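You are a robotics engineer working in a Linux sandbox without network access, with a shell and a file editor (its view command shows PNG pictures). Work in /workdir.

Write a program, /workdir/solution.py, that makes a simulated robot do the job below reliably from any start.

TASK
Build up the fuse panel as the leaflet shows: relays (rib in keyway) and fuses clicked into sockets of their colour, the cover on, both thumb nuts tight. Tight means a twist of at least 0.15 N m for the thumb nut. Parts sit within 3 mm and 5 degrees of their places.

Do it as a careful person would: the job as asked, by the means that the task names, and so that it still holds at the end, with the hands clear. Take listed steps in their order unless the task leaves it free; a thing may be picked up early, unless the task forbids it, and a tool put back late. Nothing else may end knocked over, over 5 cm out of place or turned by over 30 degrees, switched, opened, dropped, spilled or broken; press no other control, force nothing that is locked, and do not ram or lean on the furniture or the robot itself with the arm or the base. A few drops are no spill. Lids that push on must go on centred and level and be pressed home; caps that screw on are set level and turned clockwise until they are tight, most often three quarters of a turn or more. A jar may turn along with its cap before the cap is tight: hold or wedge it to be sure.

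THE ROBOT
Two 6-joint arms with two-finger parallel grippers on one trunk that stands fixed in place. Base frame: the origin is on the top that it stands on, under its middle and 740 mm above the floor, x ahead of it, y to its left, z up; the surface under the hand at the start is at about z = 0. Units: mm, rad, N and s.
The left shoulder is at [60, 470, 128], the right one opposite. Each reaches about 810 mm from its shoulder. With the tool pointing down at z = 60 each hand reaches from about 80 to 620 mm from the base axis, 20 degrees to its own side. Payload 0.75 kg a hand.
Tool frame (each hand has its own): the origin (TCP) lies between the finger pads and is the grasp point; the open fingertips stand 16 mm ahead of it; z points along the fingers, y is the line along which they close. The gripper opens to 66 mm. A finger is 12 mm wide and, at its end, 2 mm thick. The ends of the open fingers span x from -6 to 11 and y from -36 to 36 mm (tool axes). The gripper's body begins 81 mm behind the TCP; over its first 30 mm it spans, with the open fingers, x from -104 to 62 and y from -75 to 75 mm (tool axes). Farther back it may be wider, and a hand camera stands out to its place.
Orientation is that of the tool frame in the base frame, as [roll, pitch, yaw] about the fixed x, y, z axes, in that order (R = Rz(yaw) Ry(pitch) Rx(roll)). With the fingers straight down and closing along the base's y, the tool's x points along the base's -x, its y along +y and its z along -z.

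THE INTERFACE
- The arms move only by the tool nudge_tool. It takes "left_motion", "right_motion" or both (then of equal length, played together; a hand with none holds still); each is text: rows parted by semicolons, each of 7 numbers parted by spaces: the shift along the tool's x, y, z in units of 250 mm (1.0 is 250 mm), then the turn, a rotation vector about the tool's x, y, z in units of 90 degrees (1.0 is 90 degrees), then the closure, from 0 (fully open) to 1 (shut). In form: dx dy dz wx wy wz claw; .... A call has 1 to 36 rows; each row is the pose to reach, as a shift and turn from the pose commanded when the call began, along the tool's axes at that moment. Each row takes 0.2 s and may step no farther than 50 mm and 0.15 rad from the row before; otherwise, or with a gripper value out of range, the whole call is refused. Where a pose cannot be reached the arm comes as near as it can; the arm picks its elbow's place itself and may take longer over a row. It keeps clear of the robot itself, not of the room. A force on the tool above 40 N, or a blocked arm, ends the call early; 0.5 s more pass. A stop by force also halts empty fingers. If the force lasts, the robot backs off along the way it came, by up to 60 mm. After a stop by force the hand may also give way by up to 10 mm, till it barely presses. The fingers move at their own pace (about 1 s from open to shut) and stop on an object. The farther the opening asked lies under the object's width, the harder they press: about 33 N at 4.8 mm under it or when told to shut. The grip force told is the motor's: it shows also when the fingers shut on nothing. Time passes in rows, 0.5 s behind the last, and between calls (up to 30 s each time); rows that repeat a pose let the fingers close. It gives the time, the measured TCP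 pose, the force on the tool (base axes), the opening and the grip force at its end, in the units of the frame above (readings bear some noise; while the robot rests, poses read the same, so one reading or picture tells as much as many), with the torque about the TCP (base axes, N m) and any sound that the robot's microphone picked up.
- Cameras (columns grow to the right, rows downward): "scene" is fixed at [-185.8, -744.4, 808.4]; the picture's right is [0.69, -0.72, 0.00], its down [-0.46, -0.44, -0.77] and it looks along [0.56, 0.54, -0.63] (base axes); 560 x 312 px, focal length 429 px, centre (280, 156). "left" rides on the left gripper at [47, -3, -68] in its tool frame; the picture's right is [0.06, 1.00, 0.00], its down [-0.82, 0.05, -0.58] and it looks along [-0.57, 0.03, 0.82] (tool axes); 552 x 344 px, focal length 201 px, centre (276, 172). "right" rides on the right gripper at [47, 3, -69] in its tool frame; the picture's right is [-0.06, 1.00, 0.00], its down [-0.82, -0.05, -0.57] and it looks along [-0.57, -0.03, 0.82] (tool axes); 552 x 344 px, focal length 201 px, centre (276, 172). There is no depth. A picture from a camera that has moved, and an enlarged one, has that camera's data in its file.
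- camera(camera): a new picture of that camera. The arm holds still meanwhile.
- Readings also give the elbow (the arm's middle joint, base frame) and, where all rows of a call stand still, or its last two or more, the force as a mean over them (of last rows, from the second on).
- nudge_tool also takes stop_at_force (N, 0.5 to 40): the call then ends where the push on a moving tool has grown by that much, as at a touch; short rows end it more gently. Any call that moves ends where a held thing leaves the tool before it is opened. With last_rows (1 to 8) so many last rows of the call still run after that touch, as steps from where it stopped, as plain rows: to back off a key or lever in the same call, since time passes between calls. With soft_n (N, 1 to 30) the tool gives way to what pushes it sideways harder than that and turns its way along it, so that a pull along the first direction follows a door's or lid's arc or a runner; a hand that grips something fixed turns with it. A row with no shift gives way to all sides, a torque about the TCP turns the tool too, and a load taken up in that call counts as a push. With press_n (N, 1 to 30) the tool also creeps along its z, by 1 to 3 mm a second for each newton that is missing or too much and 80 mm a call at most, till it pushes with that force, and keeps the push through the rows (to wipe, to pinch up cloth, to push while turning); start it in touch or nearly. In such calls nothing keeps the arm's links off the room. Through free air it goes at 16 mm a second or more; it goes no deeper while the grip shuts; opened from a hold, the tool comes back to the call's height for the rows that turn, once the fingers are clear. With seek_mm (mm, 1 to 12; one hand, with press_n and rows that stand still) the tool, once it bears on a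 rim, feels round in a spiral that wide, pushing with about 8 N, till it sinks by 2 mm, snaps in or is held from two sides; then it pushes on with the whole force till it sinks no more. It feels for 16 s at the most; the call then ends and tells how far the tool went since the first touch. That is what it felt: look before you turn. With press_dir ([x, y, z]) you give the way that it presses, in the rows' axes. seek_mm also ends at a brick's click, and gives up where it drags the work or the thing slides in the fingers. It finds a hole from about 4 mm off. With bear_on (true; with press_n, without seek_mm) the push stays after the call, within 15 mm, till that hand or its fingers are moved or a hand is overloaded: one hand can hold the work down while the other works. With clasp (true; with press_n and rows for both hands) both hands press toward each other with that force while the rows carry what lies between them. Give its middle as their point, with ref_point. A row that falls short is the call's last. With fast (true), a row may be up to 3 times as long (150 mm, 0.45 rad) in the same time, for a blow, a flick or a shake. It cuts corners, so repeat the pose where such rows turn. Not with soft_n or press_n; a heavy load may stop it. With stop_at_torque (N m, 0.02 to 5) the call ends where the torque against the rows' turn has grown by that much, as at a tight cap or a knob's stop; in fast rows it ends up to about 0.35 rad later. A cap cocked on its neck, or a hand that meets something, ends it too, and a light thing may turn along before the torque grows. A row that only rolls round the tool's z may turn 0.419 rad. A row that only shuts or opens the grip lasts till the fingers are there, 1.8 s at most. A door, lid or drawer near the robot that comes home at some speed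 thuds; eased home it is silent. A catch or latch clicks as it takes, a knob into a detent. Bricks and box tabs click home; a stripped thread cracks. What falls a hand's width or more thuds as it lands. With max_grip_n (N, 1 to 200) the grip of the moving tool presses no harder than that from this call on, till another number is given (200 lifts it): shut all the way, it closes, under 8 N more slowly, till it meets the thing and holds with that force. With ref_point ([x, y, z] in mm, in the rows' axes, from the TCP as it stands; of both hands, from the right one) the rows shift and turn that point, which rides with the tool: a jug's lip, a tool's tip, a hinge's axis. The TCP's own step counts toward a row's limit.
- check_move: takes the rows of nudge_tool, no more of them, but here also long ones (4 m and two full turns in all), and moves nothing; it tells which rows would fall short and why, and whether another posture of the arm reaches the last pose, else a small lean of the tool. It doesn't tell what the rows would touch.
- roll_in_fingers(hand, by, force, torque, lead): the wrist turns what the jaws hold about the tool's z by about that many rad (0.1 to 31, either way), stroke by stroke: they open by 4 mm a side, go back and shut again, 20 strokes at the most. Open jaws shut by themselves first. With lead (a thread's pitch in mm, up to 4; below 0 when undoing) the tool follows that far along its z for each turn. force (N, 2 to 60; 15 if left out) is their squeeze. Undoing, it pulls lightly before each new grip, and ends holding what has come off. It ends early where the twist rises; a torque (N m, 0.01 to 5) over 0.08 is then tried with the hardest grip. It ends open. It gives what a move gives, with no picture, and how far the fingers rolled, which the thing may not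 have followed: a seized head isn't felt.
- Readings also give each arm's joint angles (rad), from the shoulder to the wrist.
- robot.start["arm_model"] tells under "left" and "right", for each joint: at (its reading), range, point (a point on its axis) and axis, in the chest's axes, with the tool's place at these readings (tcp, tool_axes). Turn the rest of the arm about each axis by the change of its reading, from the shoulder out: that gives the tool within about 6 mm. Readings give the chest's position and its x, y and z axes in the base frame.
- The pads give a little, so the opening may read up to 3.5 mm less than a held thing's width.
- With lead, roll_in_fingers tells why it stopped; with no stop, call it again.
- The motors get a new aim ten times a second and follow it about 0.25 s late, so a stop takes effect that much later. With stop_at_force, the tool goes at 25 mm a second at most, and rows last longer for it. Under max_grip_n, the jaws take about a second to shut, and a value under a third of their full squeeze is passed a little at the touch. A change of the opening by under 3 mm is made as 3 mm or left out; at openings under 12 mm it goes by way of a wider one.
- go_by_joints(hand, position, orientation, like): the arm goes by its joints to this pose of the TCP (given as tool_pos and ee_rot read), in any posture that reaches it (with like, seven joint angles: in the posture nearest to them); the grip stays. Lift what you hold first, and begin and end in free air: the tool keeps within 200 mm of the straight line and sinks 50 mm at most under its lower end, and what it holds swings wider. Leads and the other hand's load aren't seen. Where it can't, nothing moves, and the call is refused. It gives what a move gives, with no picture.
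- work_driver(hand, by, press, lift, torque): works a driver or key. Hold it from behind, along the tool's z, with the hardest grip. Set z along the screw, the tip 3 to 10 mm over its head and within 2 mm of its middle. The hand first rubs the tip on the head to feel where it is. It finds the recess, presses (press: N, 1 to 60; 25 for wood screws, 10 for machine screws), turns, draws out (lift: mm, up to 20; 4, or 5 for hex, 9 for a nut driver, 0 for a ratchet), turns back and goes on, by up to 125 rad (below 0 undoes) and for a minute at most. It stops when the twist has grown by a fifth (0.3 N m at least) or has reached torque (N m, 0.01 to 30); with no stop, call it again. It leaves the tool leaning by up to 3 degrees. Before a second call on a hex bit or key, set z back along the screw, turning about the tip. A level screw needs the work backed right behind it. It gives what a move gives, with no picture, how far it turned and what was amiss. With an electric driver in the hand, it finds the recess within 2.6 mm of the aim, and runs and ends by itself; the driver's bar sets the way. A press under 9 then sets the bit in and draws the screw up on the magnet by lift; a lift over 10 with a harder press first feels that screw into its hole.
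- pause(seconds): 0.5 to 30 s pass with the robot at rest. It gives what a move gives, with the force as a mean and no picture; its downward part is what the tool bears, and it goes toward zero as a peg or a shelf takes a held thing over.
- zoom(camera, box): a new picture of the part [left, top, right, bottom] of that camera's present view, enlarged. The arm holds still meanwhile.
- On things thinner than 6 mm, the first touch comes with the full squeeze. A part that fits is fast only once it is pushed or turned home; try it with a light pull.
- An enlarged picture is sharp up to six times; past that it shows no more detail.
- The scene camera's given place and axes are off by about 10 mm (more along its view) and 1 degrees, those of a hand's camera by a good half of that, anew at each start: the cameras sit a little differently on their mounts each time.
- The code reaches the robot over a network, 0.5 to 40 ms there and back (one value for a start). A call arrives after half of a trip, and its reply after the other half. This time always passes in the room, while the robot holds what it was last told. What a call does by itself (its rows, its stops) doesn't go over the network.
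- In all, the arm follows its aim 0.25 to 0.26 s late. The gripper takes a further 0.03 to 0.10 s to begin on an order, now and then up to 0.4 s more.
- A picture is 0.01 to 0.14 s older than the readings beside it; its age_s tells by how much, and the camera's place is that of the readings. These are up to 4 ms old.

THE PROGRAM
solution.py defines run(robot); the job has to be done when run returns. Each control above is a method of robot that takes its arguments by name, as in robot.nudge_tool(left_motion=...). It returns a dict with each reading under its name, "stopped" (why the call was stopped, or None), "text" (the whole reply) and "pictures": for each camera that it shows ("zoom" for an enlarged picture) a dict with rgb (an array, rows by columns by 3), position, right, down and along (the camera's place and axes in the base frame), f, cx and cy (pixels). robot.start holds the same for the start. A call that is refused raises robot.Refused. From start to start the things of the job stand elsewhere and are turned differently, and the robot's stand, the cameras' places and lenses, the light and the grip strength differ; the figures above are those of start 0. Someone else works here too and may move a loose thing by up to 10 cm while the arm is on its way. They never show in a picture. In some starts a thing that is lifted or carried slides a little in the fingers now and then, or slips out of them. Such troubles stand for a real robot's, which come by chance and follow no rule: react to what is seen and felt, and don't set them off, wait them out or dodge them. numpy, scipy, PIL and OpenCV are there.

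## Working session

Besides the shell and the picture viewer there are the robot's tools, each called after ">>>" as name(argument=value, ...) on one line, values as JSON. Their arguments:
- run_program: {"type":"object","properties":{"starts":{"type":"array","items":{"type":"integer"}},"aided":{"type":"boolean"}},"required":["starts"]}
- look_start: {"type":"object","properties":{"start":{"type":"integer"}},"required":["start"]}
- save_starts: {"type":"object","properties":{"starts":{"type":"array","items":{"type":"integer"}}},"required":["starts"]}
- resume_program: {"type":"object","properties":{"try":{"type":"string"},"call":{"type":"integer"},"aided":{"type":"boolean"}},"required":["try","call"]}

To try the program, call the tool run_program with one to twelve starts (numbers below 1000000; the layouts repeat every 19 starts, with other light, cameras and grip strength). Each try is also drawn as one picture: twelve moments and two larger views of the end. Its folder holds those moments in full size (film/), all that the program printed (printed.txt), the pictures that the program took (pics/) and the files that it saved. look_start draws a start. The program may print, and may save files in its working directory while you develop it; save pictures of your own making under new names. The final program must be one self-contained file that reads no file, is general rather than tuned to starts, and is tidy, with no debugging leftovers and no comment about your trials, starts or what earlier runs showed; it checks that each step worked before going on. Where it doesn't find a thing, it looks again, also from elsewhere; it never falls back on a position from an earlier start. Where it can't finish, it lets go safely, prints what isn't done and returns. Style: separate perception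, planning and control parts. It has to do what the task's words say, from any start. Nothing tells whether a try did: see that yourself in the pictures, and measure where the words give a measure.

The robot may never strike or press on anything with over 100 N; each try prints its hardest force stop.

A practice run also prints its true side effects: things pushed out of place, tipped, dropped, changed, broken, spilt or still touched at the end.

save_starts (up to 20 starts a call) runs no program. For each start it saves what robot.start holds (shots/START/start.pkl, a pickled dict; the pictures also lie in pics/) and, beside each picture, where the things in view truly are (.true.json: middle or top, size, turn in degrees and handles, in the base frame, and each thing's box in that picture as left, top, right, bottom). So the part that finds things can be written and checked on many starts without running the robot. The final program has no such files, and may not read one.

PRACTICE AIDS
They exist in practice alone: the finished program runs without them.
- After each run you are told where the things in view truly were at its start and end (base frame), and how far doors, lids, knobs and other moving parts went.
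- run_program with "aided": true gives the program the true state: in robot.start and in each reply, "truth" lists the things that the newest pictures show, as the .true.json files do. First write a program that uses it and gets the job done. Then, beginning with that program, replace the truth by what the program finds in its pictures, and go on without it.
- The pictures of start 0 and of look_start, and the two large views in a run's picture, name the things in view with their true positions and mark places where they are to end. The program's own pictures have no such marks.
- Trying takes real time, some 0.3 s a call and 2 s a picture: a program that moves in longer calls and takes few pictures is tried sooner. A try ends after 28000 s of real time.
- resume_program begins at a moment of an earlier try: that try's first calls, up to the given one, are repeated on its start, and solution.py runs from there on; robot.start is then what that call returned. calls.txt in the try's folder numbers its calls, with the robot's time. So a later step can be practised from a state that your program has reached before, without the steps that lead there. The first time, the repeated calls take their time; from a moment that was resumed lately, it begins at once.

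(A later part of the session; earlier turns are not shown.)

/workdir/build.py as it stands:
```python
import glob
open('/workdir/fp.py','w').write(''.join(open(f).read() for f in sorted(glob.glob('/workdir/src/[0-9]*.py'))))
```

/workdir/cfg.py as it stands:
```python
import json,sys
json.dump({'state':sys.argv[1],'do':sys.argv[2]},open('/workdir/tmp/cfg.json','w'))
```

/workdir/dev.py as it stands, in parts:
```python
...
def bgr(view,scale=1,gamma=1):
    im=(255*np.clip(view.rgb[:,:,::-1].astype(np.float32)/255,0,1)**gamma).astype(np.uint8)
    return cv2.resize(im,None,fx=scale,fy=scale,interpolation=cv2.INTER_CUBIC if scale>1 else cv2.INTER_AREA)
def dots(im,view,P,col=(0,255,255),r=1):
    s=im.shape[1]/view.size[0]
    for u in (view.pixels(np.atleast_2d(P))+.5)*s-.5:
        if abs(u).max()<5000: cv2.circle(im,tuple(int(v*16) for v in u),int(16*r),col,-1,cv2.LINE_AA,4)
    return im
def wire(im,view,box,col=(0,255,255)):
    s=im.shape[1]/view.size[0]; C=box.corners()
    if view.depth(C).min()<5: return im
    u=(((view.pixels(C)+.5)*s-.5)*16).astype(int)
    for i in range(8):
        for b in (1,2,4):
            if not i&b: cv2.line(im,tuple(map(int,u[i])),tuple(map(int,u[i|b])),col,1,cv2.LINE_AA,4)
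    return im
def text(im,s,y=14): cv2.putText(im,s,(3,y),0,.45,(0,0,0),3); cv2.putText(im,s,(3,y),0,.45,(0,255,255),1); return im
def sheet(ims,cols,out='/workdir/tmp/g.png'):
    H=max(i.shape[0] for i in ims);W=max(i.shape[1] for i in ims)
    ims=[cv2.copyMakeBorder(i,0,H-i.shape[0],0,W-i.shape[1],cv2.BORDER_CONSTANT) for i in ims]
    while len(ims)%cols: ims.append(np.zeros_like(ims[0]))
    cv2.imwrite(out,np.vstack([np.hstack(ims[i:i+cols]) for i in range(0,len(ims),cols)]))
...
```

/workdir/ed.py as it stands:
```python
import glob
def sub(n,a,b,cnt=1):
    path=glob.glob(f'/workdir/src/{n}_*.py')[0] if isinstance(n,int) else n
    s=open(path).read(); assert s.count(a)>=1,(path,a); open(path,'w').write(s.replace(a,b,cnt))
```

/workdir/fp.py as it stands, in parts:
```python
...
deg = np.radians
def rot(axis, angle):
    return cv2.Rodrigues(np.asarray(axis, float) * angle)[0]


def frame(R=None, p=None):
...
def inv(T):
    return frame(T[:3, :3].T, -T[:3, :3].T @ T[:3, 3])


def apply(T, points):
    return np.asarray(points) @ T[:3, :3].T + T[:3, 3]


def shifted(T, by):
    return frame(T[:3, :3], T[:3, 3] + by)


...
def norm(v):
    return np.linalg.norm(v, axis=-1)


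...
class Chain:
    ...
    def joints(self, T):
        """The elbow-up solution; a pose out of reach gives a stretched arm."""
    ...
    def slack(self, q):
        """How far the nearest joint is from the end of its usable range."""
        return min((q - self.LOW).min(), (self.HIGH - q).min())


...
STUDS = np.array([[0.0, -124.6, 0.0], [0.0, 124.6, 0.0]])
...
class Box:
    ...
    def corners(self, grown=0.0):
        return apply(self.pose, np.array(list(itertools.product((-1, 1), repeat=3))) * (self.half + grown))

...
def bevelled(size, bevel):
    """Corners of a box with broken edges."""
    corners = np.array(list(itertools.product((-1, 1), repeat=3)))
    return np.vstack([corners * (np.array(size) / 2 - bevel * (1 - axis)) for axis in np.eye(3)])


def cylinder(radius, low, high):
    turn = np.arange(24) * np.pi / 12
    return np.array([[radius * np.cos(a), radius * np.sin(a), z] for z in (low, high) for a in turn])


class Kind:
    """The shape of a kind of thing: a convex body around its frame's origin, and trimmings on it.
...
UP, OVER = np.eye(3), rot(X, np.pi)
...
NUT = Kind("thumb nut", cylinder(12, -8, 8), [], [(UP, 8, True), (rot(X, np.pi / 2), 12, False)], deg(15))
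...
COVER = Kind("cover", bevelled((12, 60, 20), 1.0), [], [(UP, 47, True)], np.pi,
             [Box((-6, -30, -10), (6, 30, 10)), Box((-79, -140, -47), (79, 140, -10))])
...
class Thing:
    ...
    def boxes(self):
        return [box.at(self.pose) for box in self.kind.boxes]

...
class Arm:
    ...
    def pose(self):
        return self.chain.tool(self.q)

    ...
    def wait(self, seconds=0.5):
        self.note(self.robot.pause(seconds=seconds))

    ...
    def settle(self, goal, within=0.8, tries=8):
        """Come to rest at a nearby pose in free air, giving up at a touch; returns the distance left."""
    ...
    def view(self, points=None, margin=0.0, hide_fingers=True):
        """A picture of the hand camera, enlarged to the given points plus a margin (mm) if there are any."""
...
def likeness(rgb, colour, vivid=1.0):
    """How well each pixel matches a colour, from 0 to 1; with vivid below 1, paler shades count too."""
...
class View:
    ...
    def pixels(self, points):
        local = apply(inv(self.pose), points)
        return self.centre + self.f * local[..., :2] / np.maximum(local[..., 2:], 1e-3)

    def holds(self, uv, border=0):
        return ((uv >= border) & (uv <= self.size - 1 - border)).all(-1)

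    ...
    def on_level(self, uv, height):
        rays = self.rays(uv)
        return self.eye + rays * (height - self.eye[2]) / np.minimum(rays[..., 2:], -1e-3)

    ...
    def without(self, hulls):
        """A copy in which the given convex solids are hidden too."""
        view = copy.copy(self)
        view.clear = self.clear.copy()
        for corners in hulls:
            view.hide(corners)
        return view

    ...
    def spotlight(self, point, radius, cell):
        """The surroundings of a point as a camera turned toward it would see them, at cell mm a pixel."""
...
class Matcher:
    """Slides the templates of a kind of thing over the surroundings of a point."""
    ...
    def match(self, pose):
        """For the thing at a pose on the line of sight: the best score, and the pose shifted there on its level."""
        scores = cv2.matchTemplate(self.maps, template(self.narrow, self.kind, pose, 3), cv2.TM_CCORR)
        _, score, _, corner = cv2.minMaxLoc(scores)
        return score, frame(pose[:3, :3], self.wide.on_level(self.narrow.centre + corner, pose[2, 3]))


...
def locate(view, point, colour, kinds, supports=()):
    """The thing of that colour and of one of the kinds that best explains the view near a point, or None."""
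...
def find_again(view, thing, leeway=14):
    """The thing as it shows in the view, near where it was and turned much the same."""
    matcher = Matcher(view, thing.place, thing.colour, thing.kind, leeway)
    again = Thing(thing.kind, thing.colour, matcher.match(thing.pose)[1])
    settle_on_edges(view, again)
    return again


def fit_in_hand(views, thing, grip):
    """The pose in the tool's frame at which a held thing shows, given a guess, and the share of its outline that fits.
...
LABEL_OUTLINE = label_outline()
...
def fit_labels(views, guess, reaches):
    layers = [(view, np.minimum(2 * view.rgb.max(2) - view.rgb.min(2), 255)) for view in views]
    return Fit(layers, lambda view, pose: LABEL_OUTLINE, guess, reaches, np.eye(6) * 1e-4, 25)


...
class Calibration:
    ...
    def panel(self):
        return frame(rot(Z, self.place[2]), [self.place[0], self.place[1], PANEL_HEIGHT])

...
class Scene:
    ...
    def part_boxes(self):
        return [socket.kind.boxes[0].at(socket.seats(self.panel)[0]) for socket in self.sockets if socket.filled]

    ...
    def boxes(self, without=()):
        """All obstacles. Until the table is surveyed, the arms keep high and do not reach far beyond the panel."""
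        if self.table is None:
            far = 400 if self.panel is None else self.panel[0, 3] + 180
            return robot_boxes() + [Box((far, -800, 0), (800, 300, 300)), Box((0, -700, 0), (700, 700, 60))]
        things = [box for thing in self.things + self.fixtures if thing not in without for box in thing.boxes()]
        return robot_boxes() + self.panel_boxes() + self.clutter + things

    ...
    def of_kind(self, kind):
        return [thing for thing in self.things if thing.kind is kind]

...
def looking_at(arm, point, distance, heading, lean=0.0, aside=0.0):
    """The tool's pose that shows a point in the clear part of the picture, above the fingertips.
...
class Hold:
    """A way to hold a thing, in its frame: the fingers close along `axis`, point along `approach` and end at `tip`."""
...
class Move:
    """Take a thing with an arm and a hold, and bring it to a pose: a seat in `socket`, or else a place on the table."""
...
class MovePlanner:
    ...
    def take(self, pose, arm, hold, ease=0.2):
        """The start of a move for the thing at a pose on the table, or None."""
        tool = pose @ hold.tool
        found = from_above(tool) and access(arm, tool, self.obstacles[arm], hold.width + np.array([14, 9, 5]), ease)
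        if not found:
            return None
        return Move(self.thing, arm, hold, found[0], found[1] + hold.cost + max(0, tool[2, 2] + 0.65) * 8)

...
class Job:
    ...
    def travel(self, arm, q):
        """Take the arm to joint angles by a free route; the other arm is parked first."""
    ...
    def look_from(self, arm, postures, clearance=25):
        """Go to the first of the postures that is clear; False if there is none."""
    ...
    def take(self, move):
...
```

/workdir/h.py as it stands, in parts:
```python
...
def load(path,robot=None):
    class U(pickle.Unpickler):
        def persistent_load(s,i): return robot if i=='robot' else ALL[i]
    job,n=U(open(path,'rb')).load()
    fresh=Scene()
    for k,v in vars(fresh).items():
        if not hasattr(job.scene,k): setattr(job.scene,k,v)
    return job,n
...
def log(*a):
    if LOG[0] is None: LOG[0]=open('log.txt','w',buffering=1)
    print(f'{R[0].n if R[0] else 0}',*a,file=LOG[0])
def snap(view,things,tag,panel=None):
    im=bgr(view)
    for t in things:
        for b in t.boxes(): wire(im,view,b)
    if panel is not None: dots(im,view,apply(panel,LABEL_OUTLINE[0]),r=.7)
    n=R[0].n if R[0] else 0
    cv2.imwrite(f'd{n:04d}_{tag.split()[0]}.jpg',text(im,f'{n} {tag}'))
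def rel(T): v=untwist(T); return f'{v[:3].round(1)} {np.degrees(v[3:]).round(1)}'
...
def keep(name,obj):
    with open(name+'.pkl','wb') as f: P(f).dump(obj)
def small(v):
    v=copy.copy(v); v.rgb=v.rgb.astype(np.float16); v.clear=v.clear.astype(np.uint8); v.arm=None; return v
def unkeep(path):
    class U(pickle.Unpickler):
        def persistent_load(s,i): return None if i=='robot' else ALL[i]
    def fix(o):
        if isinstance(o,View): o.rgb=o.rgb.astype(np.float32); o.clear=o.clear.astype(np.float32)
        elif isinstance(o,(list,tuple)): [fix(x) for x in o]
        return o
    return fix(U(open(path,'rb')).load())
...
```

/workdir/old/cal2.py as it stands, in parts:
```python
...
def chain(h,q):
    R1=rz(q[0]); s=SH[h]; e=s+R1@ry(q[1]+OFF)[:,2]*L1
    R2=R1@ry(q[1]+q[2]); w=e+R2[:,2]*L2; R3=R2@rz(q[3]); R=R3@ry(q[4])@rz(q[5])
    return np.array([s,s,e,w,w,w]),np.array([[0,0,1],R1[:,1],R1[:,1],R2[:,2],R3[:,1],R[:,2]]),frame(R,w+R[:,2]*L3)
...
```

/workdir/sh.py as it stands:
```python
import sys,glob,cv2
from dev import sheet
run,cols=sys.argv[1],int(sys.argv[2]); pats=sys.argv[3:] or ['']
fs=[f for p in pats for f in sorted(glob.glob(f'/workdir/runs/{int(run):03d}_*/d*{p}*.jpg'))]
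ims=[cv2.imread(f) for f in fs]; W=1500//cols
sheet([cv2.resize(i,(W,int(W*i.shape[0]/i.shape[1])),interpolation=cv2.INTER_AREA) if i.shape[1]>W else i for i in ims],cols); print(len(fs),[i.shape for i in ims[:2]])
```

```bash
cd /workdir; cut -c1-220 runs/023_start0/log.txt; python3 sh.py 23 2
```

```text
545 == <lambda> sim 0 wall 55
550    settle x1 [ 0.8 -0.4  0.4] F [ 1.8 -1.4  2.7]
552    press 15 z 78.2 moved [ 1.   0.2 -0.2] F [ 3.5 -4.7 16.4] w 0.0
553    heard snap nudge_tool
553    press 22 z 78.0 moved [ 1.2  0.7 -3. ] F [ 3.4 -3.8 19.1] w 0.0
554    press 0 z 75.0 moved [0.  0.  0.4] F [-0.3  0.8 -1.1] w 0.0
555  pressed blue relay in row 1, place 5 left lean 0.0 True
2 [(344, 552, 3), (344, 552, 3)]
```

View /workdir/tmp/g.png

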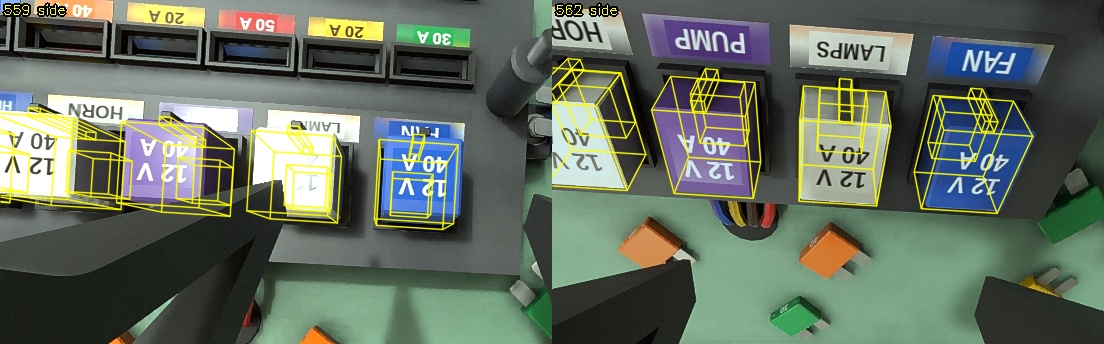

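```bash
cd /workdir; for d in runs/019_start*; do echo $d $(stat -c '%y' $d/pics/* | sort | sed -n '1p;$p' | cut -c12-19) $(stat -c '%y' $d/film.png | cut -c12-19); done; for s in 1 2 3 4 5 6 7 8 9; do stat -c '%y' tmp/state_s$s.pkl | cut -c12-19; done; python3 - <<'E'
import re
L=[l.split() for l in open('/workdir/runs/020_start0/calls.txt') if l[0].isdigit()]
t=[float(l[1]) for l in L]
print([(int(L[i][0]),L[i][3][:1],round(t[i]-t[i-1],1)) for i in range(196,263)])
E
```

```text
runs/019_start1 00:00:00 00:00:00 00:00:00
runs/019_start2 00:00:00 00:00:00 00:00:00
runs/019_start3 00:00:00 00:00:00 00:00:00
runs/019_start4 00:00:00 00:00:00 00:00:00
runs/019_start5 00:00:00 00:00:00 00:00:00
runs/019_start6 00:00:00 00:00:00 00:00:00
runs/019_start7 00:00:00 00:00:00 00:00:00
runs/019_start8 00:00:00 00:00:00 00:00:00
runs/019_start9 00:00:00 00:00:00 00:00:00
02:41:21
02:41:41
02:41:20
02:41:19
02:41:21
02:41:52
02:41:56
02:41:41
02:41:41
[(197, 'n', 4.2), (198, 'n', 3.0), (199, 'p', 1.0), (200, 'z', 0.1), (201, 'n', 6.3), (202, 'n', 0.9), (203, 'z', 0.0), (204, 'n', 1.2), (205, 'n', 0.7), (206, 'n', 0.7), (207, 'n', 0.7), (208, 'n', 1.5), (209, 'n', 0.8), (210, 'n', 0.9), (211, 'n', 0.7), (212, 'n', 0.7), (213, 'n', 0.7), (214, 'n', 0.7), (215, 'n', 1.3), (216, 'n', 1.4), (217, 'n', 5.5), (218, 'n', 1.1), (219, 'n', 0.8), (220, 'n', 0.8), (221, 'n', 1.5), (222, 'n', 1.5), (223, 'n', 4.5), (224, 'n', 6.0), (225, 'n', 1.5), (226, 'z', 0.0), (227, 'n', 1.0), (228, 'n', 1.1), (229, 'n', 0.7), (230, 'n', 0.9), (231, 'n', 0.7), (232, 'n', 1.0), (233, 'n', 1.1), (234, 'n', 1.3), (235, 'n', 6.3), (236, 'n', 0.8), (237, 'z', 0.0), (238, 'n', 0.9), (239, 'z', 0.0), (240, 'z', 0.1), (241, 'n', 0.8), (242, 'n', 0.7), (243, 'n', 0.7), (244, 'n', 0.8), (245, 'n', 0.9), (246, 'n', 1.7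), (247, 'n', 1.1), (248, 'n', 1.3), (249, 'n', 1.4), (250, 'n', 2.9), (251, 'n', 0.9), (252, 'n', 0.9), (253, 'n', 1.3), (254, 'n', 0.8), (255, 'n', 0.7), (256, 'n', 1.1), (257, 'n', 2.1), (258, 'n', 1.5), (259, 'n', 1.1), (260, 'n', 1.2), (261, 'n', 4.5), (262, 'n', 1.3), (263, 'n', 4.6)]
```

```bash
cd /workdir; tail -qn1 runs/019_start*/printed.txt runs/018_start0/printed.txt; nproc; free -m; ps aux --sort=-%cpu | head -5 | cut -c1-200
```

```text
24 0 128 81 44 27
24 0 129 81 42 27
24 0 128 81 44 27
24 0 129 79 44 27
24 0 131 82 43 26
24 0 135 91 42 27
24 0 126 77 42 26
24 0 125 78 46 26
24 0 128 80 44 27
24 17 131 77 42 27
2
               total        used        free      shared  buff/cache   available
Mem:            3984         317        3395          13         495        3667
Swap:              0           0           0
USER       PID %CPU %MEM    VSZ   RSS TTY      STAT START   TIME COMMAND
root         1  0.2  0.3  65428 13388 ?        S<Ll  2026   1:05 /process_api --firecracker-init --addr 0.0.0.0:2024 --max-ws-buffer-size 32768 --block-local-connections --log-vsock-port 5002 --contro
root      3621  0.2  0.0      0     0 ?        I    02:11   0:13 [kdamond.0]
root      5139  0.0  0.0      0     0 ?        I    03:48   0:00 [kworker/1:1-virtio_vsock]
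```

```bash
cd /workdir; cat > x1.py <<'E'
sc=job.scene; cover=sc.of_kind(COVER)[0]; arm=job.arms[1]
print(cover.place, np.degrees(np.arctan2(cover.pose[1,1],cover.pose[0,1])))
V=[]
def look(p,d,heads,lean,margin,tag):
    Q=[arm.chain.joints(looking_at(arm,p,d,deg(h),deg(lean))) for h in heads]
    if job.look_from(arm,[q for q in Q if arm.chain.slack(q)>.05],10):
        v=arm.view(p,margin); snap(v,[],tag); V.append(small(v))
look(cover.place,330,(-45,135,-40),0,110,'cov')
look(cover.place,150,(-45,135,-40),0,35,'cov')
look(cover.place,150,(-45,135,-40),25,35,'cov')
for s in STUDS: look(apply(cover.pose,s-10*Z),130,(-45,135,0,90),10,25,'hole')
for n in sc.of_kind(NUT):
    look(n.place,130,(0,90,-90,180,45,135),0,18,'nut'); look(n.place,130,(0,90,-90,180,45,135,-45,-135),28,18,'nut')
look(apply(sc.panel,STUDS[0]+30*Z),130,(0,90,45,-45),30,20,'stud')
keep('V',V)
E
python3 cfg.py 'runs/023_start0/state0562.pkl' 'exec(open("/workdir/x1.py").read(),globals())'
```

```text
(no output)
```

>>> resume_program(try="023_start0", call=562)

```text
start 0: the program ran to its end; ended at 810 s after 31 calls; force stops 0; side effects: none; picture: runs/024_start0/film.png
truly, at the start (base frame, mm): panel cover middle [345.0, -480.0, 29.0], turned 135.0 degrees; blue relay middle [440.0, 61.0, 14.0], turned -157.0 degrees; white relay middle [333.0, 409.0, 14.0], turned -95.0 degrees; purple relay middle [432.0, 435.0, 14.0], turned 84.0 degrees; white relay middle [546.0, 190.0, 14.0], turned -4.0 degrees; blue relay middle [569.0, 351.0, 14.0], turned 121.0 degrees; yellow blade fuse middle [421.0, 130.0, 5.0], turned 63.0 degrees; red blade fuse middle [489.0, 251.0, 5.0], turned -48.0 degrees; yellow blade fuse middle [168.0, -71.0, 5.0], turned -118.0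 degrees; orange blade fuse middle [402.0, -1.0, 5.0], turned -36.0 degrees; blue blade fuse middle [124.0, 177.0, 5.0], turned 108.0 degrees; orange blade fuse middle [407.0, -103.0, 5.0], turned -48.0 degrees; blue blade fuse middle [268.0, 113.0, 9.0], turned -178.0 degrees; yellow blade fuse middle [162.0, 84.0, 5.0], turned 104.0 degrees; green blade fuse middle [162.0, 301.0, 5.0], turned 10.0 degrees; red blade fuse middle [108.0, -37.0, 5.0], turned 121.0 degrees
truly, at the end (base frame, mm): panel cover middle [345.0, -480.0, 29.0], turned 135.0 degrees; blue relay middle [315.0, -139.0, 41.0], turned -90.0 degrees; white relay middle [314.0, -94.0, 41.0], turned -90.0 degrees; purple relay middle [314.0, -50.0, 41.0], turned -90.0 degrees; white relay middle [314.0, -6.0, 41.0], turned -90.0 degrees; blue relay middle [314.0, 39.0, 41.0], turned -90.0 degrees; yellow blade fuse middle [421.0, 130.0, 5.0], turned 63.0 degrees; red blade fuse middle [489.0, 251.0, 5.0], turned -48.0 degrees; yellow blade fuse middle [168.0, -71.0, 5.0], turned -118.0 degrees; orange blade fuse middle [402.0, -1.0, 5.0], turned -36.0 degrees; blue blade fuse middle [124.0, 177.0, 5.0], turned 108.0 degrees; blue blade fuse middle [268.0, 113.0, 9.0], turned -178.0 degrees; yellow blade fuse middle [162.0, 84.0, 5.0], turned 104.0 degrees; green blade fuse middle [162.0, 301.0, 5.0], turned 10.0 degrees; red blade fuse middle [108.0, -37.0, 5.0], turned 121.0 degrees; green blade fuse middle [360.0, 112.0, 5.0], turned 138.0 degrees
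[ 344.2  -479.16   47.  ] 135.02060009090906
calls 593 sim 810 wall 49 in calls 27 pics 10
```

```bash
cd /workdir; python3 sh.py 24 3
```

```text
10 [(344, 552, 3), (344, 552, 3)]
```

View /workdir/tmp/g.png

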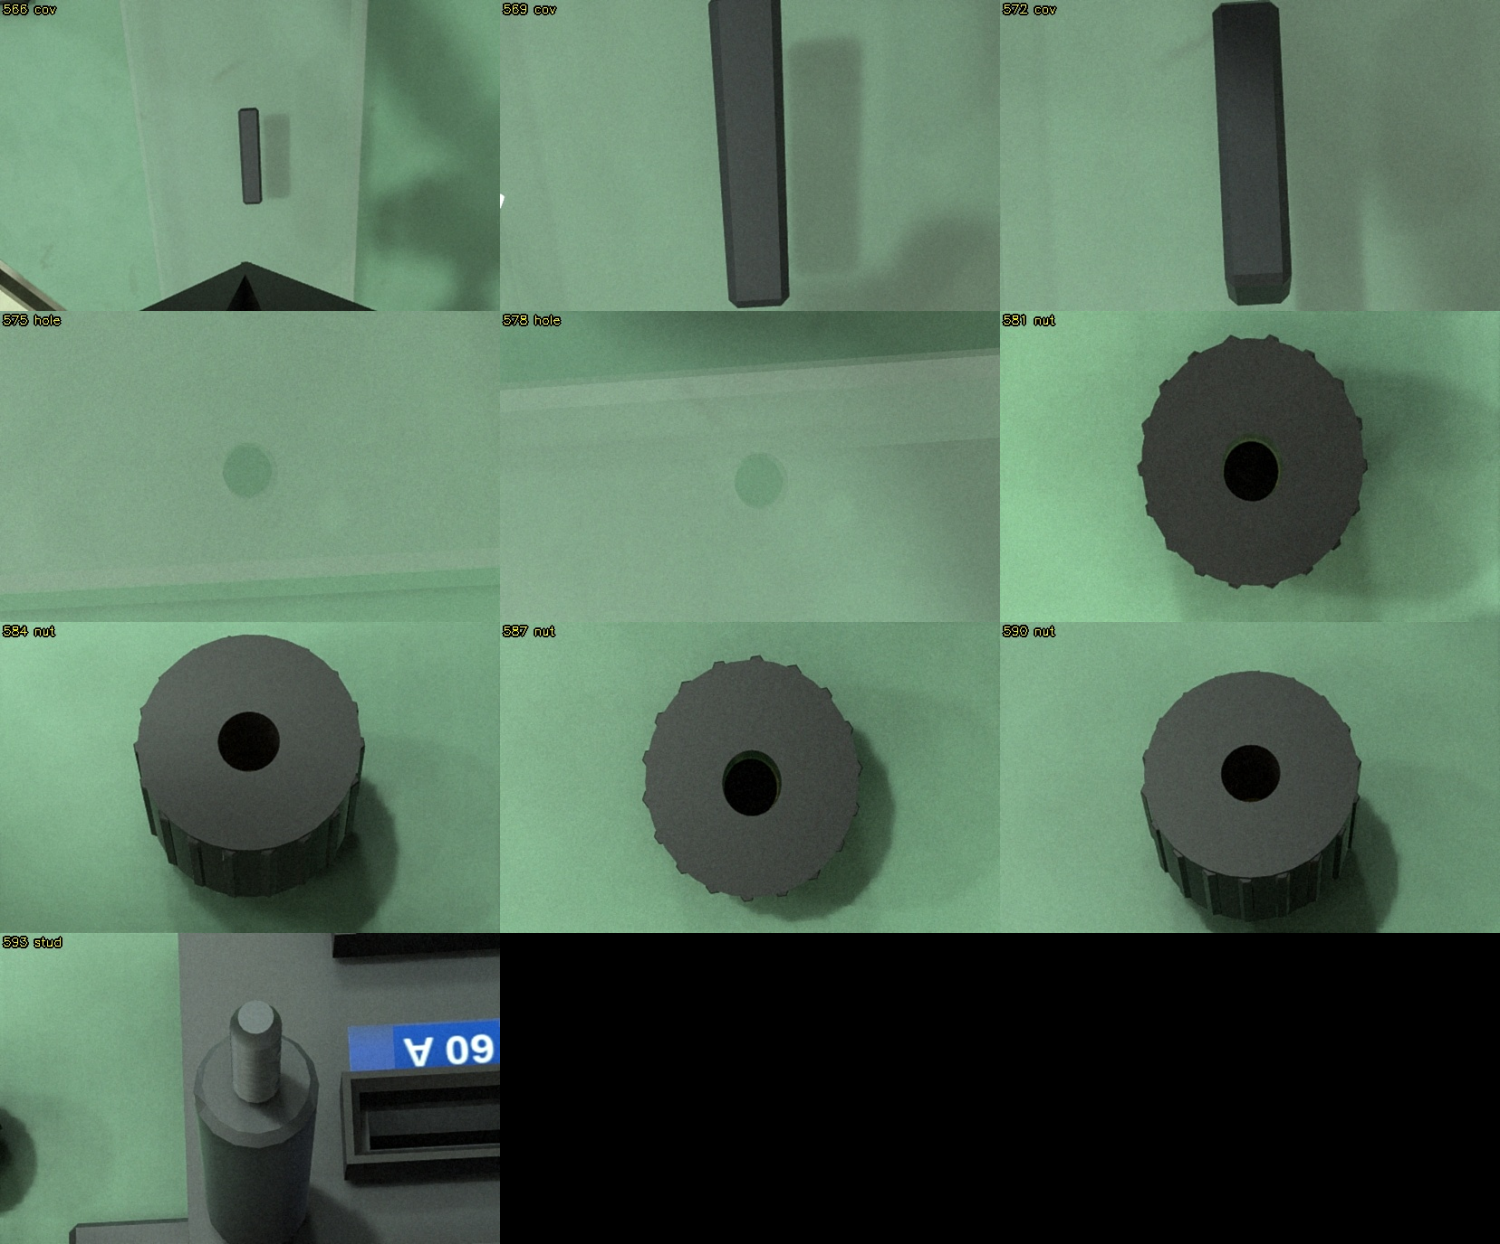

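```bash
cd /workdir; cat > t9.py <<'E'
from h import *
V=unkeep('runs/024_start0/V.pkl'); job,n=load('runs/024_start0/state0593.pkl'); sc=job.scene; cover=sc.of_kind(COVER)[0]
k=552/500
def at(i,u,v,z): return V[i].on_level(np.array([u-500*(i%3),v-311*(i//3)])*k,z)
for i,(u,v,r) in {3:(247,470,24.5),4:(759,480,24.5)}.items():
    c=at(i,u,v,37); print('hole',c,apply(inv(cover.pose),c),norm(at(i,u-r,v,37)-at(i,u+r,v,37)))
print('edges',apply(inv(cover.pose),np.array([at(3,247,572,37),at(3,247,552,37),at(3,247,598,0),at(4,759,368,37),at(4,759,398,37),at(4,759,450,0)])))
print('nut',norm(at(5,1138,467,16)-at(5,1367,465,16)),norm(at(5,1223,468,16)-at(5,1280,468,16)),at(5,1252,464,16),at(6,249,741,16),at(7,752,780,16),at(8,1250,773,16))
print('nut bottom',norm(at(6,249,897,0)-at(6,249,741,16)*[1,1,0]),norm(at(6,249,851,16)-at(6,249,741,16)))
print('handle',apply(inv(cover.pose),np.array([at(1,735,305,57),at(1,781,305,57),at(1,729,300,55),at(1,789,298,55),at(2,1215,8,55),at(2,1279,8,55),at(2,1245,2,57),at(2,1257,273,57),at(2,1257,283,55),at(2,1257,303,37)])))
P=inv(sc.panel)
print('stud',apply(P,np.array([at(9,256,1017,76),at(9,238,1017,76),at(9,274,1017,76),at(9,231,1080,64),at(9,280,1080,64),at(9,256,1102,64),at(9,195,1085,63),at(9,318,1085,63)])))
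ims=[]
for i in (1,2):
    r=find_again(V[i],cover); print(r.score,rel(inv(cover.pose)@r.pose)); im=bgr(V[i]); wire(im,V[i],r.boxes()[0]); ims.append(im)
for i in (5,6,7,8):
    p=V[i].on_level(V[i].size/2,8); r=locate(V[i],p,'dark',[NUT]); print(r.score,r.place); im=bgr(V[i]); dots(im,V[i],apply(r.pose,NUT.body)); ims.append(im)
sheet(ims,3)
E
python3 t9.py
```

```text
hole [ 432.15 -567.42   37.  ] [  -0.24 -124.61   -9.95] 7.87500857866318
hole [ 257.98 -390.88   37.  ] [  1.52 123.38 -10.05] 7.886193703579633
edges [[  -1.12 -140.02   -9.95]
 [  -0.94 -136.92   -9.95]
 [  -2.04 -141.71  -46.95]
 [   2.49  139.27  -10.05]
 [   2.24  135.12  -10.05]
 [   2.24  136.36  -47.05]]
nut 24.852825382209357 6.190440861647091 [ 244.26 -233.31   16.  ] [ 244.25 -232.91   16.  ] [ 66.87 -86.37  16.  ] [ 67.42 -86.55  16.  ]
nut bottom 9.89292150804094 12.208752731514007
handle [[ -5.36 -30.33  10.  ]
 [  5.28 -30.97  10.02]
 [ -6.75 -29.45   8.  ]
 [  7.28 -29.84   8.03]
 [ -5.92  29.11   7.97]
 [  7.65  28.15   8.01]
 [  0.5   28.43   9.99]
 [  0.   -28.4   10.01]
 [ -0.09 -29.88   8.01]
 [ -0.21 -29.27  -9.99]]
stud [[  -1.81 -123.88   42.  ]
 [  -1.94 -125.96   42.  ]
 [  -1.68 -121.8    42.  ]
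 [  -2.08 -127.15   30.  ]
 [  -1.69 -120.87   30.  ]
 [   1.1  -124.07   30.  ]
 [  -2.33 -131.86   29.  ]
 [  -1.35 -115.95   29.  ]]
0.8048539 [-0.5 -1.  -0. ] [ 0.  -0.  -0.2]
0.7296616 [-0.5  4.3 -0. ] [ 0.   0.2 -0.3]
0.9178634 [ 244.57 -233.3     8.02]
0.77954715 [ 244.32 -232.93    8.01]
0.9366497 [ 67.23 -86.43   7.99]
0.78457487 [ 67.6  -86.54   8.01]
```

View /workdir/tmp/g.png

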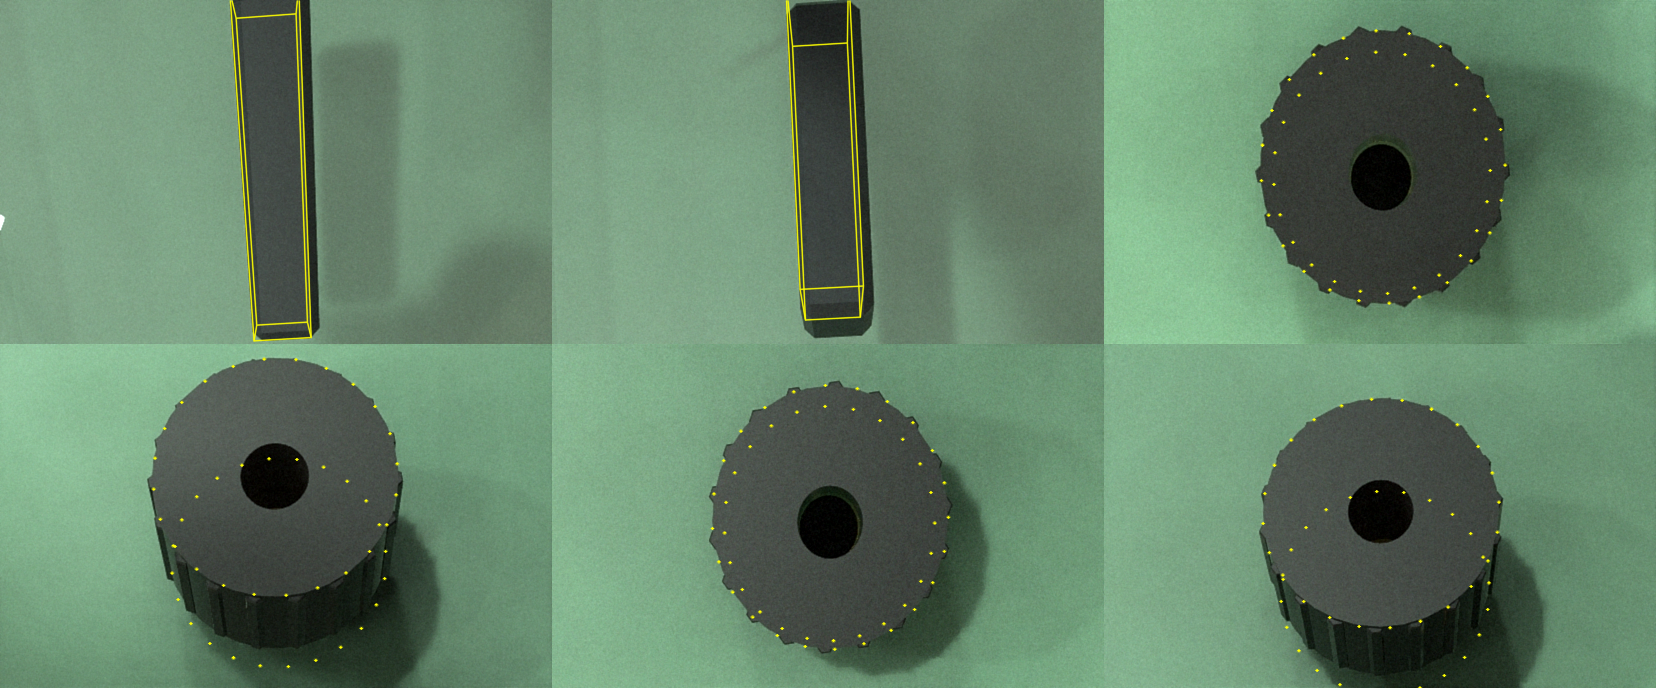

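```bash
cd /workdir; python3 - <<'E'
from ed import sub
sub(2,'''NUT = Kind("thumb nut", cylinder(12, -8, 8), [], [(UP, 8, True), (rot(X, np.pi / 2), 12, False)], deg(15))''','''# A thumb nut's frame lies in its knurled head; its hub is below.
NUT = Kind("thumb nut", cylinder(12.2, -6, 6), [], [(UP, 10, True), (rot(X, np.pi / 2), 12, False)], deg(15),
           [Box((-12.2, -12.2, -6), (12.2, 12.2, 6)), Box((-6, -6, -10), (6, 6, -6))])''')
sub(2,'''bevelled((12, 60, 20), 1.0)''','''bevelled((14, 60, 20), 1.6)''')
sub(2,'''[Box((-6, -30, -10), (6, 30, 10)),''','''[Box((-7, -30, -10), (7, 30, 10)),''')
E
python3 build.py; cat > x1.py <<'E'
sc=job.scene; cover=sc.of_kind(COVER)[0]
V=[]
for arm,st in ((job.arms[0],STUDS[1]),(job.arms[1],STUDS[0])):
  p=apply(sc.panel,st+35*Z)
  for h,lean in ((0,28),(-90*arm.sign,-28),(180,28),(-90*arm.sign,15),(0,-28)):
    q=arm.chain.joints(looking_at(arm,p,150,deg(h),deg(lean)))
    if arm.chain.slack(q)>.03 and job.look_from(arm,[q],10):
        arm.wait(); w=arm.view(apply(sc.panel,LABEL_OUTLINE[0]),10); v=arm.view(p,20); V.append((small(w),small(v),st))
keep('V',V)
arm=job.arms[1]
best=None
for ax in (X,-X):
    hold=Hold(COVER,ax,-Z,-6*Z,0); hold.width=14
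    for turn in (0,np.pi):
        goal=sc.panel@frame(rot(Z,turn),43*Z)
        qs=[arm.chain.joints(shifted(T@hold.tool,h*Z)) for T in (cover.pose,goal) for h in (0,70)]
        sl=min(arm.chain.slack(q) for q in qs); log(ax,turn,sl,qs[0],qs[2])
        if best is None or sl-abs(qs[0][5]-qs[2][5])/10>best[0]: best=sl-abs(qs[0][5]-qs[2][5])/10,hold,goal
_,hold,goal=best
job.take(Move(cover,arm,hold,34,0))
snap(arm.view(hide_fingers=False),[Thing(COVER,'',arm.pose@arm.load.pose)],'lifted'); log(arm.force)
tool=goal@inv(arm.load.pose)
job.travel(arm,arm.chain.joints(shifted(tool,62*Z))); arm.settle(shifted(tool,60*Z))
v=arm.view(hide_fingers=False); snap(v,[],'over'); W=[small(v)]
for p,m in ((apply(arm.pose@arm.load.pose,STUDS-10*Z),25),):
    for k in p:
        if v.holds(v.pixels(k)): u=arm.view(k,m,hide_fingers=False); snap(u,[],'hole'); W.append(small(u))
u=arm.view(apply(arm.pose@arm.load.pose,COVER.body),10,hide_fingers=False); snap(u,[Thing(COVER,'',arm.pose@arm.load.pose)],'handle'); W.append(small(u))
keep('W',(W,goal))
E
python3 cfg.py 'runs/024_start0/state0593.pkl' 'exec(open("/workdir/x1.py").read(),globals())'
```

```text
(no output)
```

>>> resume_program(try="024_start0", call=593)

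```text
start 0: the program ran to its end; ended at 894 s after 71 calls; force stops 0; side effects: aux cover is still touched; picture: runs/025_start0/film.png
truly, at the start (base frame, mm): panel cover middle [345.0, -480.0, 29.0], turned 135.0 degrees; blue relay middle [440.0, 61.0, 14.0], turned -157.0 degrees; white relay middle [333.0, 409.0, 14.0], turned -95.0 degrees; purple relay middle [432.0, 435.0, 14.0], turned 84.0 degrees; white relay middle [546.0, 190.0, 14.0], turned -4.0 degrees; blue relay middle [569.0, 351.0, 14.0], turned 121.0 degrees; yellow blade fuse middle [421.0, 130.0, 5.0], turned 63.0 degrees; red blade fuse middle [489.0, 251.0, 5.0], turned -48.0 degrees; yellow blade fuse middle [168.0, -71.0, 5.0], turned -118.0 degrees; orange blade fuse middle [402.0, -1.0, 5.0], turned -36.0 degrees; blue blade fuse middle [124.0, 177.0, 5.0], turned 108.0 degrees; orange blade fuse middle [407.0, -103.0, 5.0], turned -48.0 degrees; blue blade fuse middle [268.0, 113.0, 9.0], turned -178.0 degrees; yellow blade fuse middle [162.0, 84.0, 5.0], turned 104.0 degrees; green blade fuse middle [162.0, 301.0, 5.0], turned 10.0 degrees; red blade fuse middle [108.0, -37.0, 5.0], turned 121.0 degrees
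truly, at the end (base frame, mm): panel cover middle [276.0, -52.0, 121.0], turned -90.0 degrees; blue relay middle [315.0, -139.0, 41.0], turned -90.0 degrees; white relay middle [314.0, -94.0, 41.0], turned -90.0 degrees; purple relay middle [314.0, -50.0, 41.0], turned -90.0 degrees; white relay middle [314.0, -6.0, 41.0], turned -90.0 degrees; blue relay middle [314.0, 39.0, 41.0], turned -90.0 degrees; green blade fuse middle [462.0, -21.0, 5.0], turned -45.0 degrees; yellow blade fuse middle [421.0, 130.0, 5.0], turned 63.0 degrees; yellow blade fuse middle [168.0, -71.0, 5.0], turned -118.0 degrees; orange blade fuse middle [402.0, -1.0, 5.0], turned -36.0 degrees; blue blade fuse middle [124.0, 177.0, 5.0], turned 108.0 degrees; orange blade fuse middle [407.0, -103.0, 5.0], turned -48.0 degrees; blue blade fuse middle [268.0, 113.0, 9.0], turned -178.0 degrees; yellow blade fuse middle [162.0, 84.0, 5.0], turned 104.0 degrees; green blade fuse middle [162.0, 301.0, 5.0], turned 10.0 degrees; red blade fuse middle [108.0, -37.0, 5.0], turned 121.0 degrees
calls 664 sim 894 wall 94 in calls 71 pics 23
```

```bash
cd /workdir; cut -c1-220 runs/025_start0/log.txt; python3 sh.py 25 3
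```

```text
640 [1. 0. 0.] 0 0.26270528449491737 [-0.04 -0.06  2.25 -0.    0.95  0.75] [1.09 0.45 1.41 0.   1.28 2.67]
640 [1. 0. 0.] 3.141592653589793 0.4039785957001003 [-0.04 -0.06  2.25 -0.    0.95  0.75] [ 1.09  0.47  1.38  0.    1.29 -0.47]
640 [-1. -0. -0.] 0 0.38811701838529755 [-0.02 -0.07  2.26 -0.    0.95 -2.38] [ 1.09  0.47  1.38  0.    1.29 -0.47]
640 [-1. -0. -0.] 3.141592653589793 0.2627052844949169 [-0.02 -0.07  2.26 -0.    0.95 -2.38] [1.09 0.45 1.41 0.   1.28 2.67]
640  take dark cover [ 344. -479.   47.] right cost 0.0 open 34 tilt 0 -> None
643   hover 0.82 [ 0.5 -3.7 -0. ] [-0.1  0.   0.1]
646    settle x2 [ 0.1 -0.6 -0.7] F [-0.4 -0.1 -1.9]
649    settle x2 [ 0.8 -0.2 -0.1] F [ 4.1 -0.2  2.5]
651   width 13.6
652 [-0.4  0.  -5.4]
661    settle x8 [0.5 0.4 0.3] F [ 0.6  2.3 -3.9]
5 [(344, 552, 3), (344, 552, 3)]
```

View /workdir/tmp/g.png

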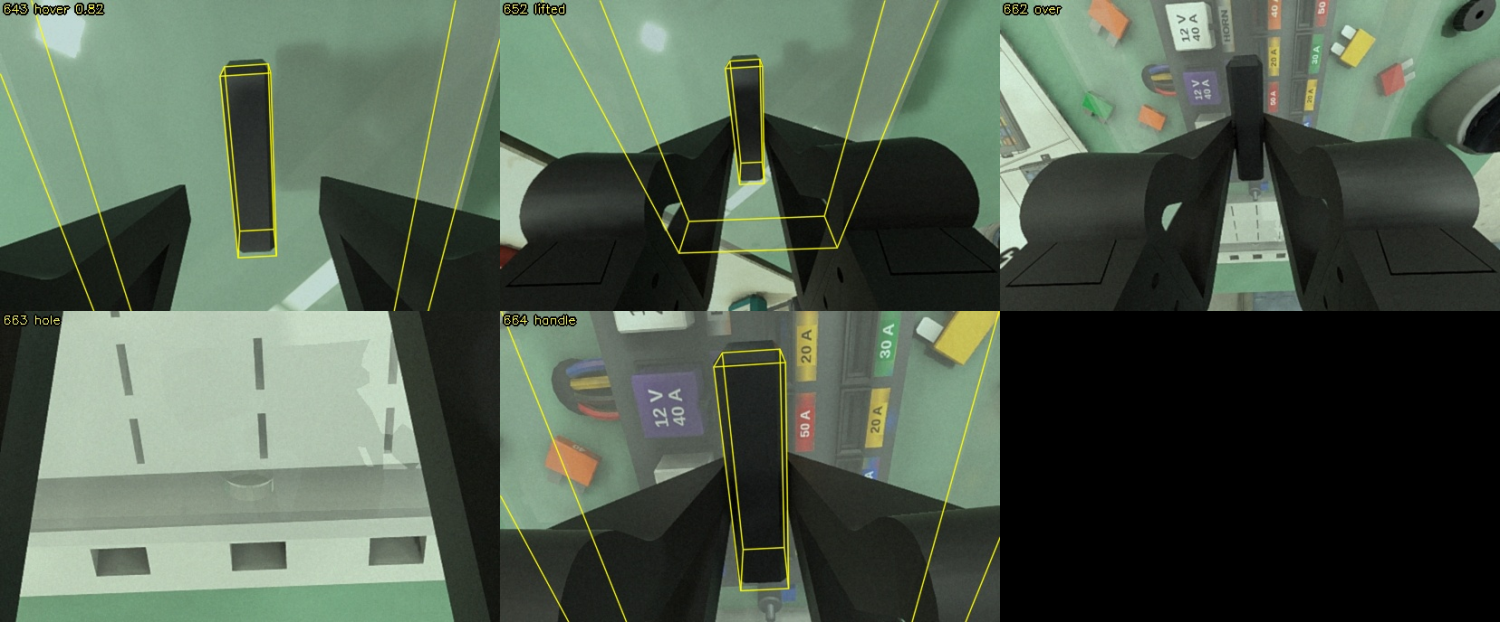

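```bash
cd /workdir; python3 - <<'E'
from ed import sub
sub(4,'''def sample(image, uv):''','''def contrast(rgb, colour, vivid=1.0):
    """An image whose value falls outward across the outline of a thing of that colour."""
    return -np.log(rgb.max(-1) + 10) if colour == "dark" else likeness(rgb, colour, vivid)


def sample(image, uv):''')
sub(4,'cv2.GaussianBlur(likeness(view.rgb, thing.colour), (0, 0), 0.8)','cv2.GaussianBlur(contrast(view.rgb, thing.colour), (0, 0), 0.8)')
sub(4,'np.min([likeness(one.rgb, thing.colour, 0.6) for one in views], 0)','np.min([contrast(one.rgb, thing.colour, 0.6) for one in views], 0)')
sub(2,'''        self.boxes = [Box(body.min(0), body.max(0))] + [box for box, _, _ in trimmings]
        self.radius = max(norm(box.corners()).max() for box in self.boxes)
        self.boxes = boxes or self.boxes
''','''        self.boxes = [Box(body.min(0), body.max(0))] + [box for box, _, _ in trimmings]
        self.radius = max(norm(box.corners()).max() for box in self.boxes)
        self.boxes = boxes or self.boxes
''')
E
python3 build.py; cat > t9.py <<'E'
from h import *
job,n=load('runs/025_start0/state0664.pkl'); sc=job.scene
v,t=unkeep('runs/025_start0/hov0643.pkl'); job0,_=load('runs/024_start0/state0593.pkl'); t=job0.scene.of_kind(COVER)[0]
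m=Matcher(v,t.place,'dark',COVER,14).match(t.pose); print(m[0],rel(inv(t.pose)@m[1]))
r=find_again(v,t); print(r.score,rel(inv(t.pose)@r.pose)); ims=[wire(bgr(v),v,r.boxes()[0])]
W,goal=unkeep('runs/025_start0/W.pkl'); g0=job.arms[1].load.pose
g,s=fit_in_hand([W[-1]],job.arms[1].load,g0); print(s,rel(inv(g0)@g)); ims.append(dots(bgr(W[-1]),W[-1],apply(W[-1].tool@g,COVER.body)))
ring=lambda r,z: cylinder(r,z,z)[:24]
ims.append(dots(bgr(W[1]),W[1],apply(W[1].tool@g,ring(4,-10)+[0,124,0]),r=.7)); dots(ims[-1],W[1],apply(W[1].tool@g,ring(4,-10)+[0,-124,0]),r=.7)
sheet(ims,3,'tmp/h.png')
ims=[]
for w,v,st in unkeep('runs/025_start0/V.pkl'):
    f=fit_labels([w.without([b.corners(1.5) for b in sc.part_boxes()])],sc.panel,(4,2,1,.6)); print(f.matched,rel(inv(sc.panel)@f.pose))
    sp=v.spotlight(apply(f.pose,st+36*Z),13,.08); im=bgr(sp,gamma=.7)
    for r,z in ((2,42),(3,30),(8,29)): dots(im,sp,apply(f.pose,st+ring(r,z)),r=.8)
    ims.append(text(im,f'{st[1]} {f.matched}'))
sheet(ims,5)
E
python3 t9.py
```

```text
400.83306884765625 [ 0.9 -2.2  0. ] [0. 0. 0.]
0.8209049 [ 0.3 -2.4  0. ] [-0.1  0.2 -0.2]
0.7652173913043478 [0.  1.8 1. ] [ 0.2  0.1 -0.3]
227 [ 0.3 -0.1  0.9] [-0.4 -0.1  0.2]
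332 [-0.1 -0.3  0.1] [-0.1 -0.2  0.1]
285 [-0.5 -0.8 -0.1] [ 0.3 -0.2  0.2]
160 [-0.9  0.2  0.3] [ 0.1 -0.1  0. ]
234 [ 0.1 -0.   0.6] [-0.  -0.4 -0.1]
122 [ 0.4 -0.2  0.3] [-0.1 -0.5 -0.2]
307 [-0.1  0.1  0.3] [-0.2 -0.1 -0.1]
80 [-0.2  0.1  0.5] [-0.1 -0.7  0.1]
181 [-0.3 -0.2  0.1] [-0.3 -0.4 -0.1]
```

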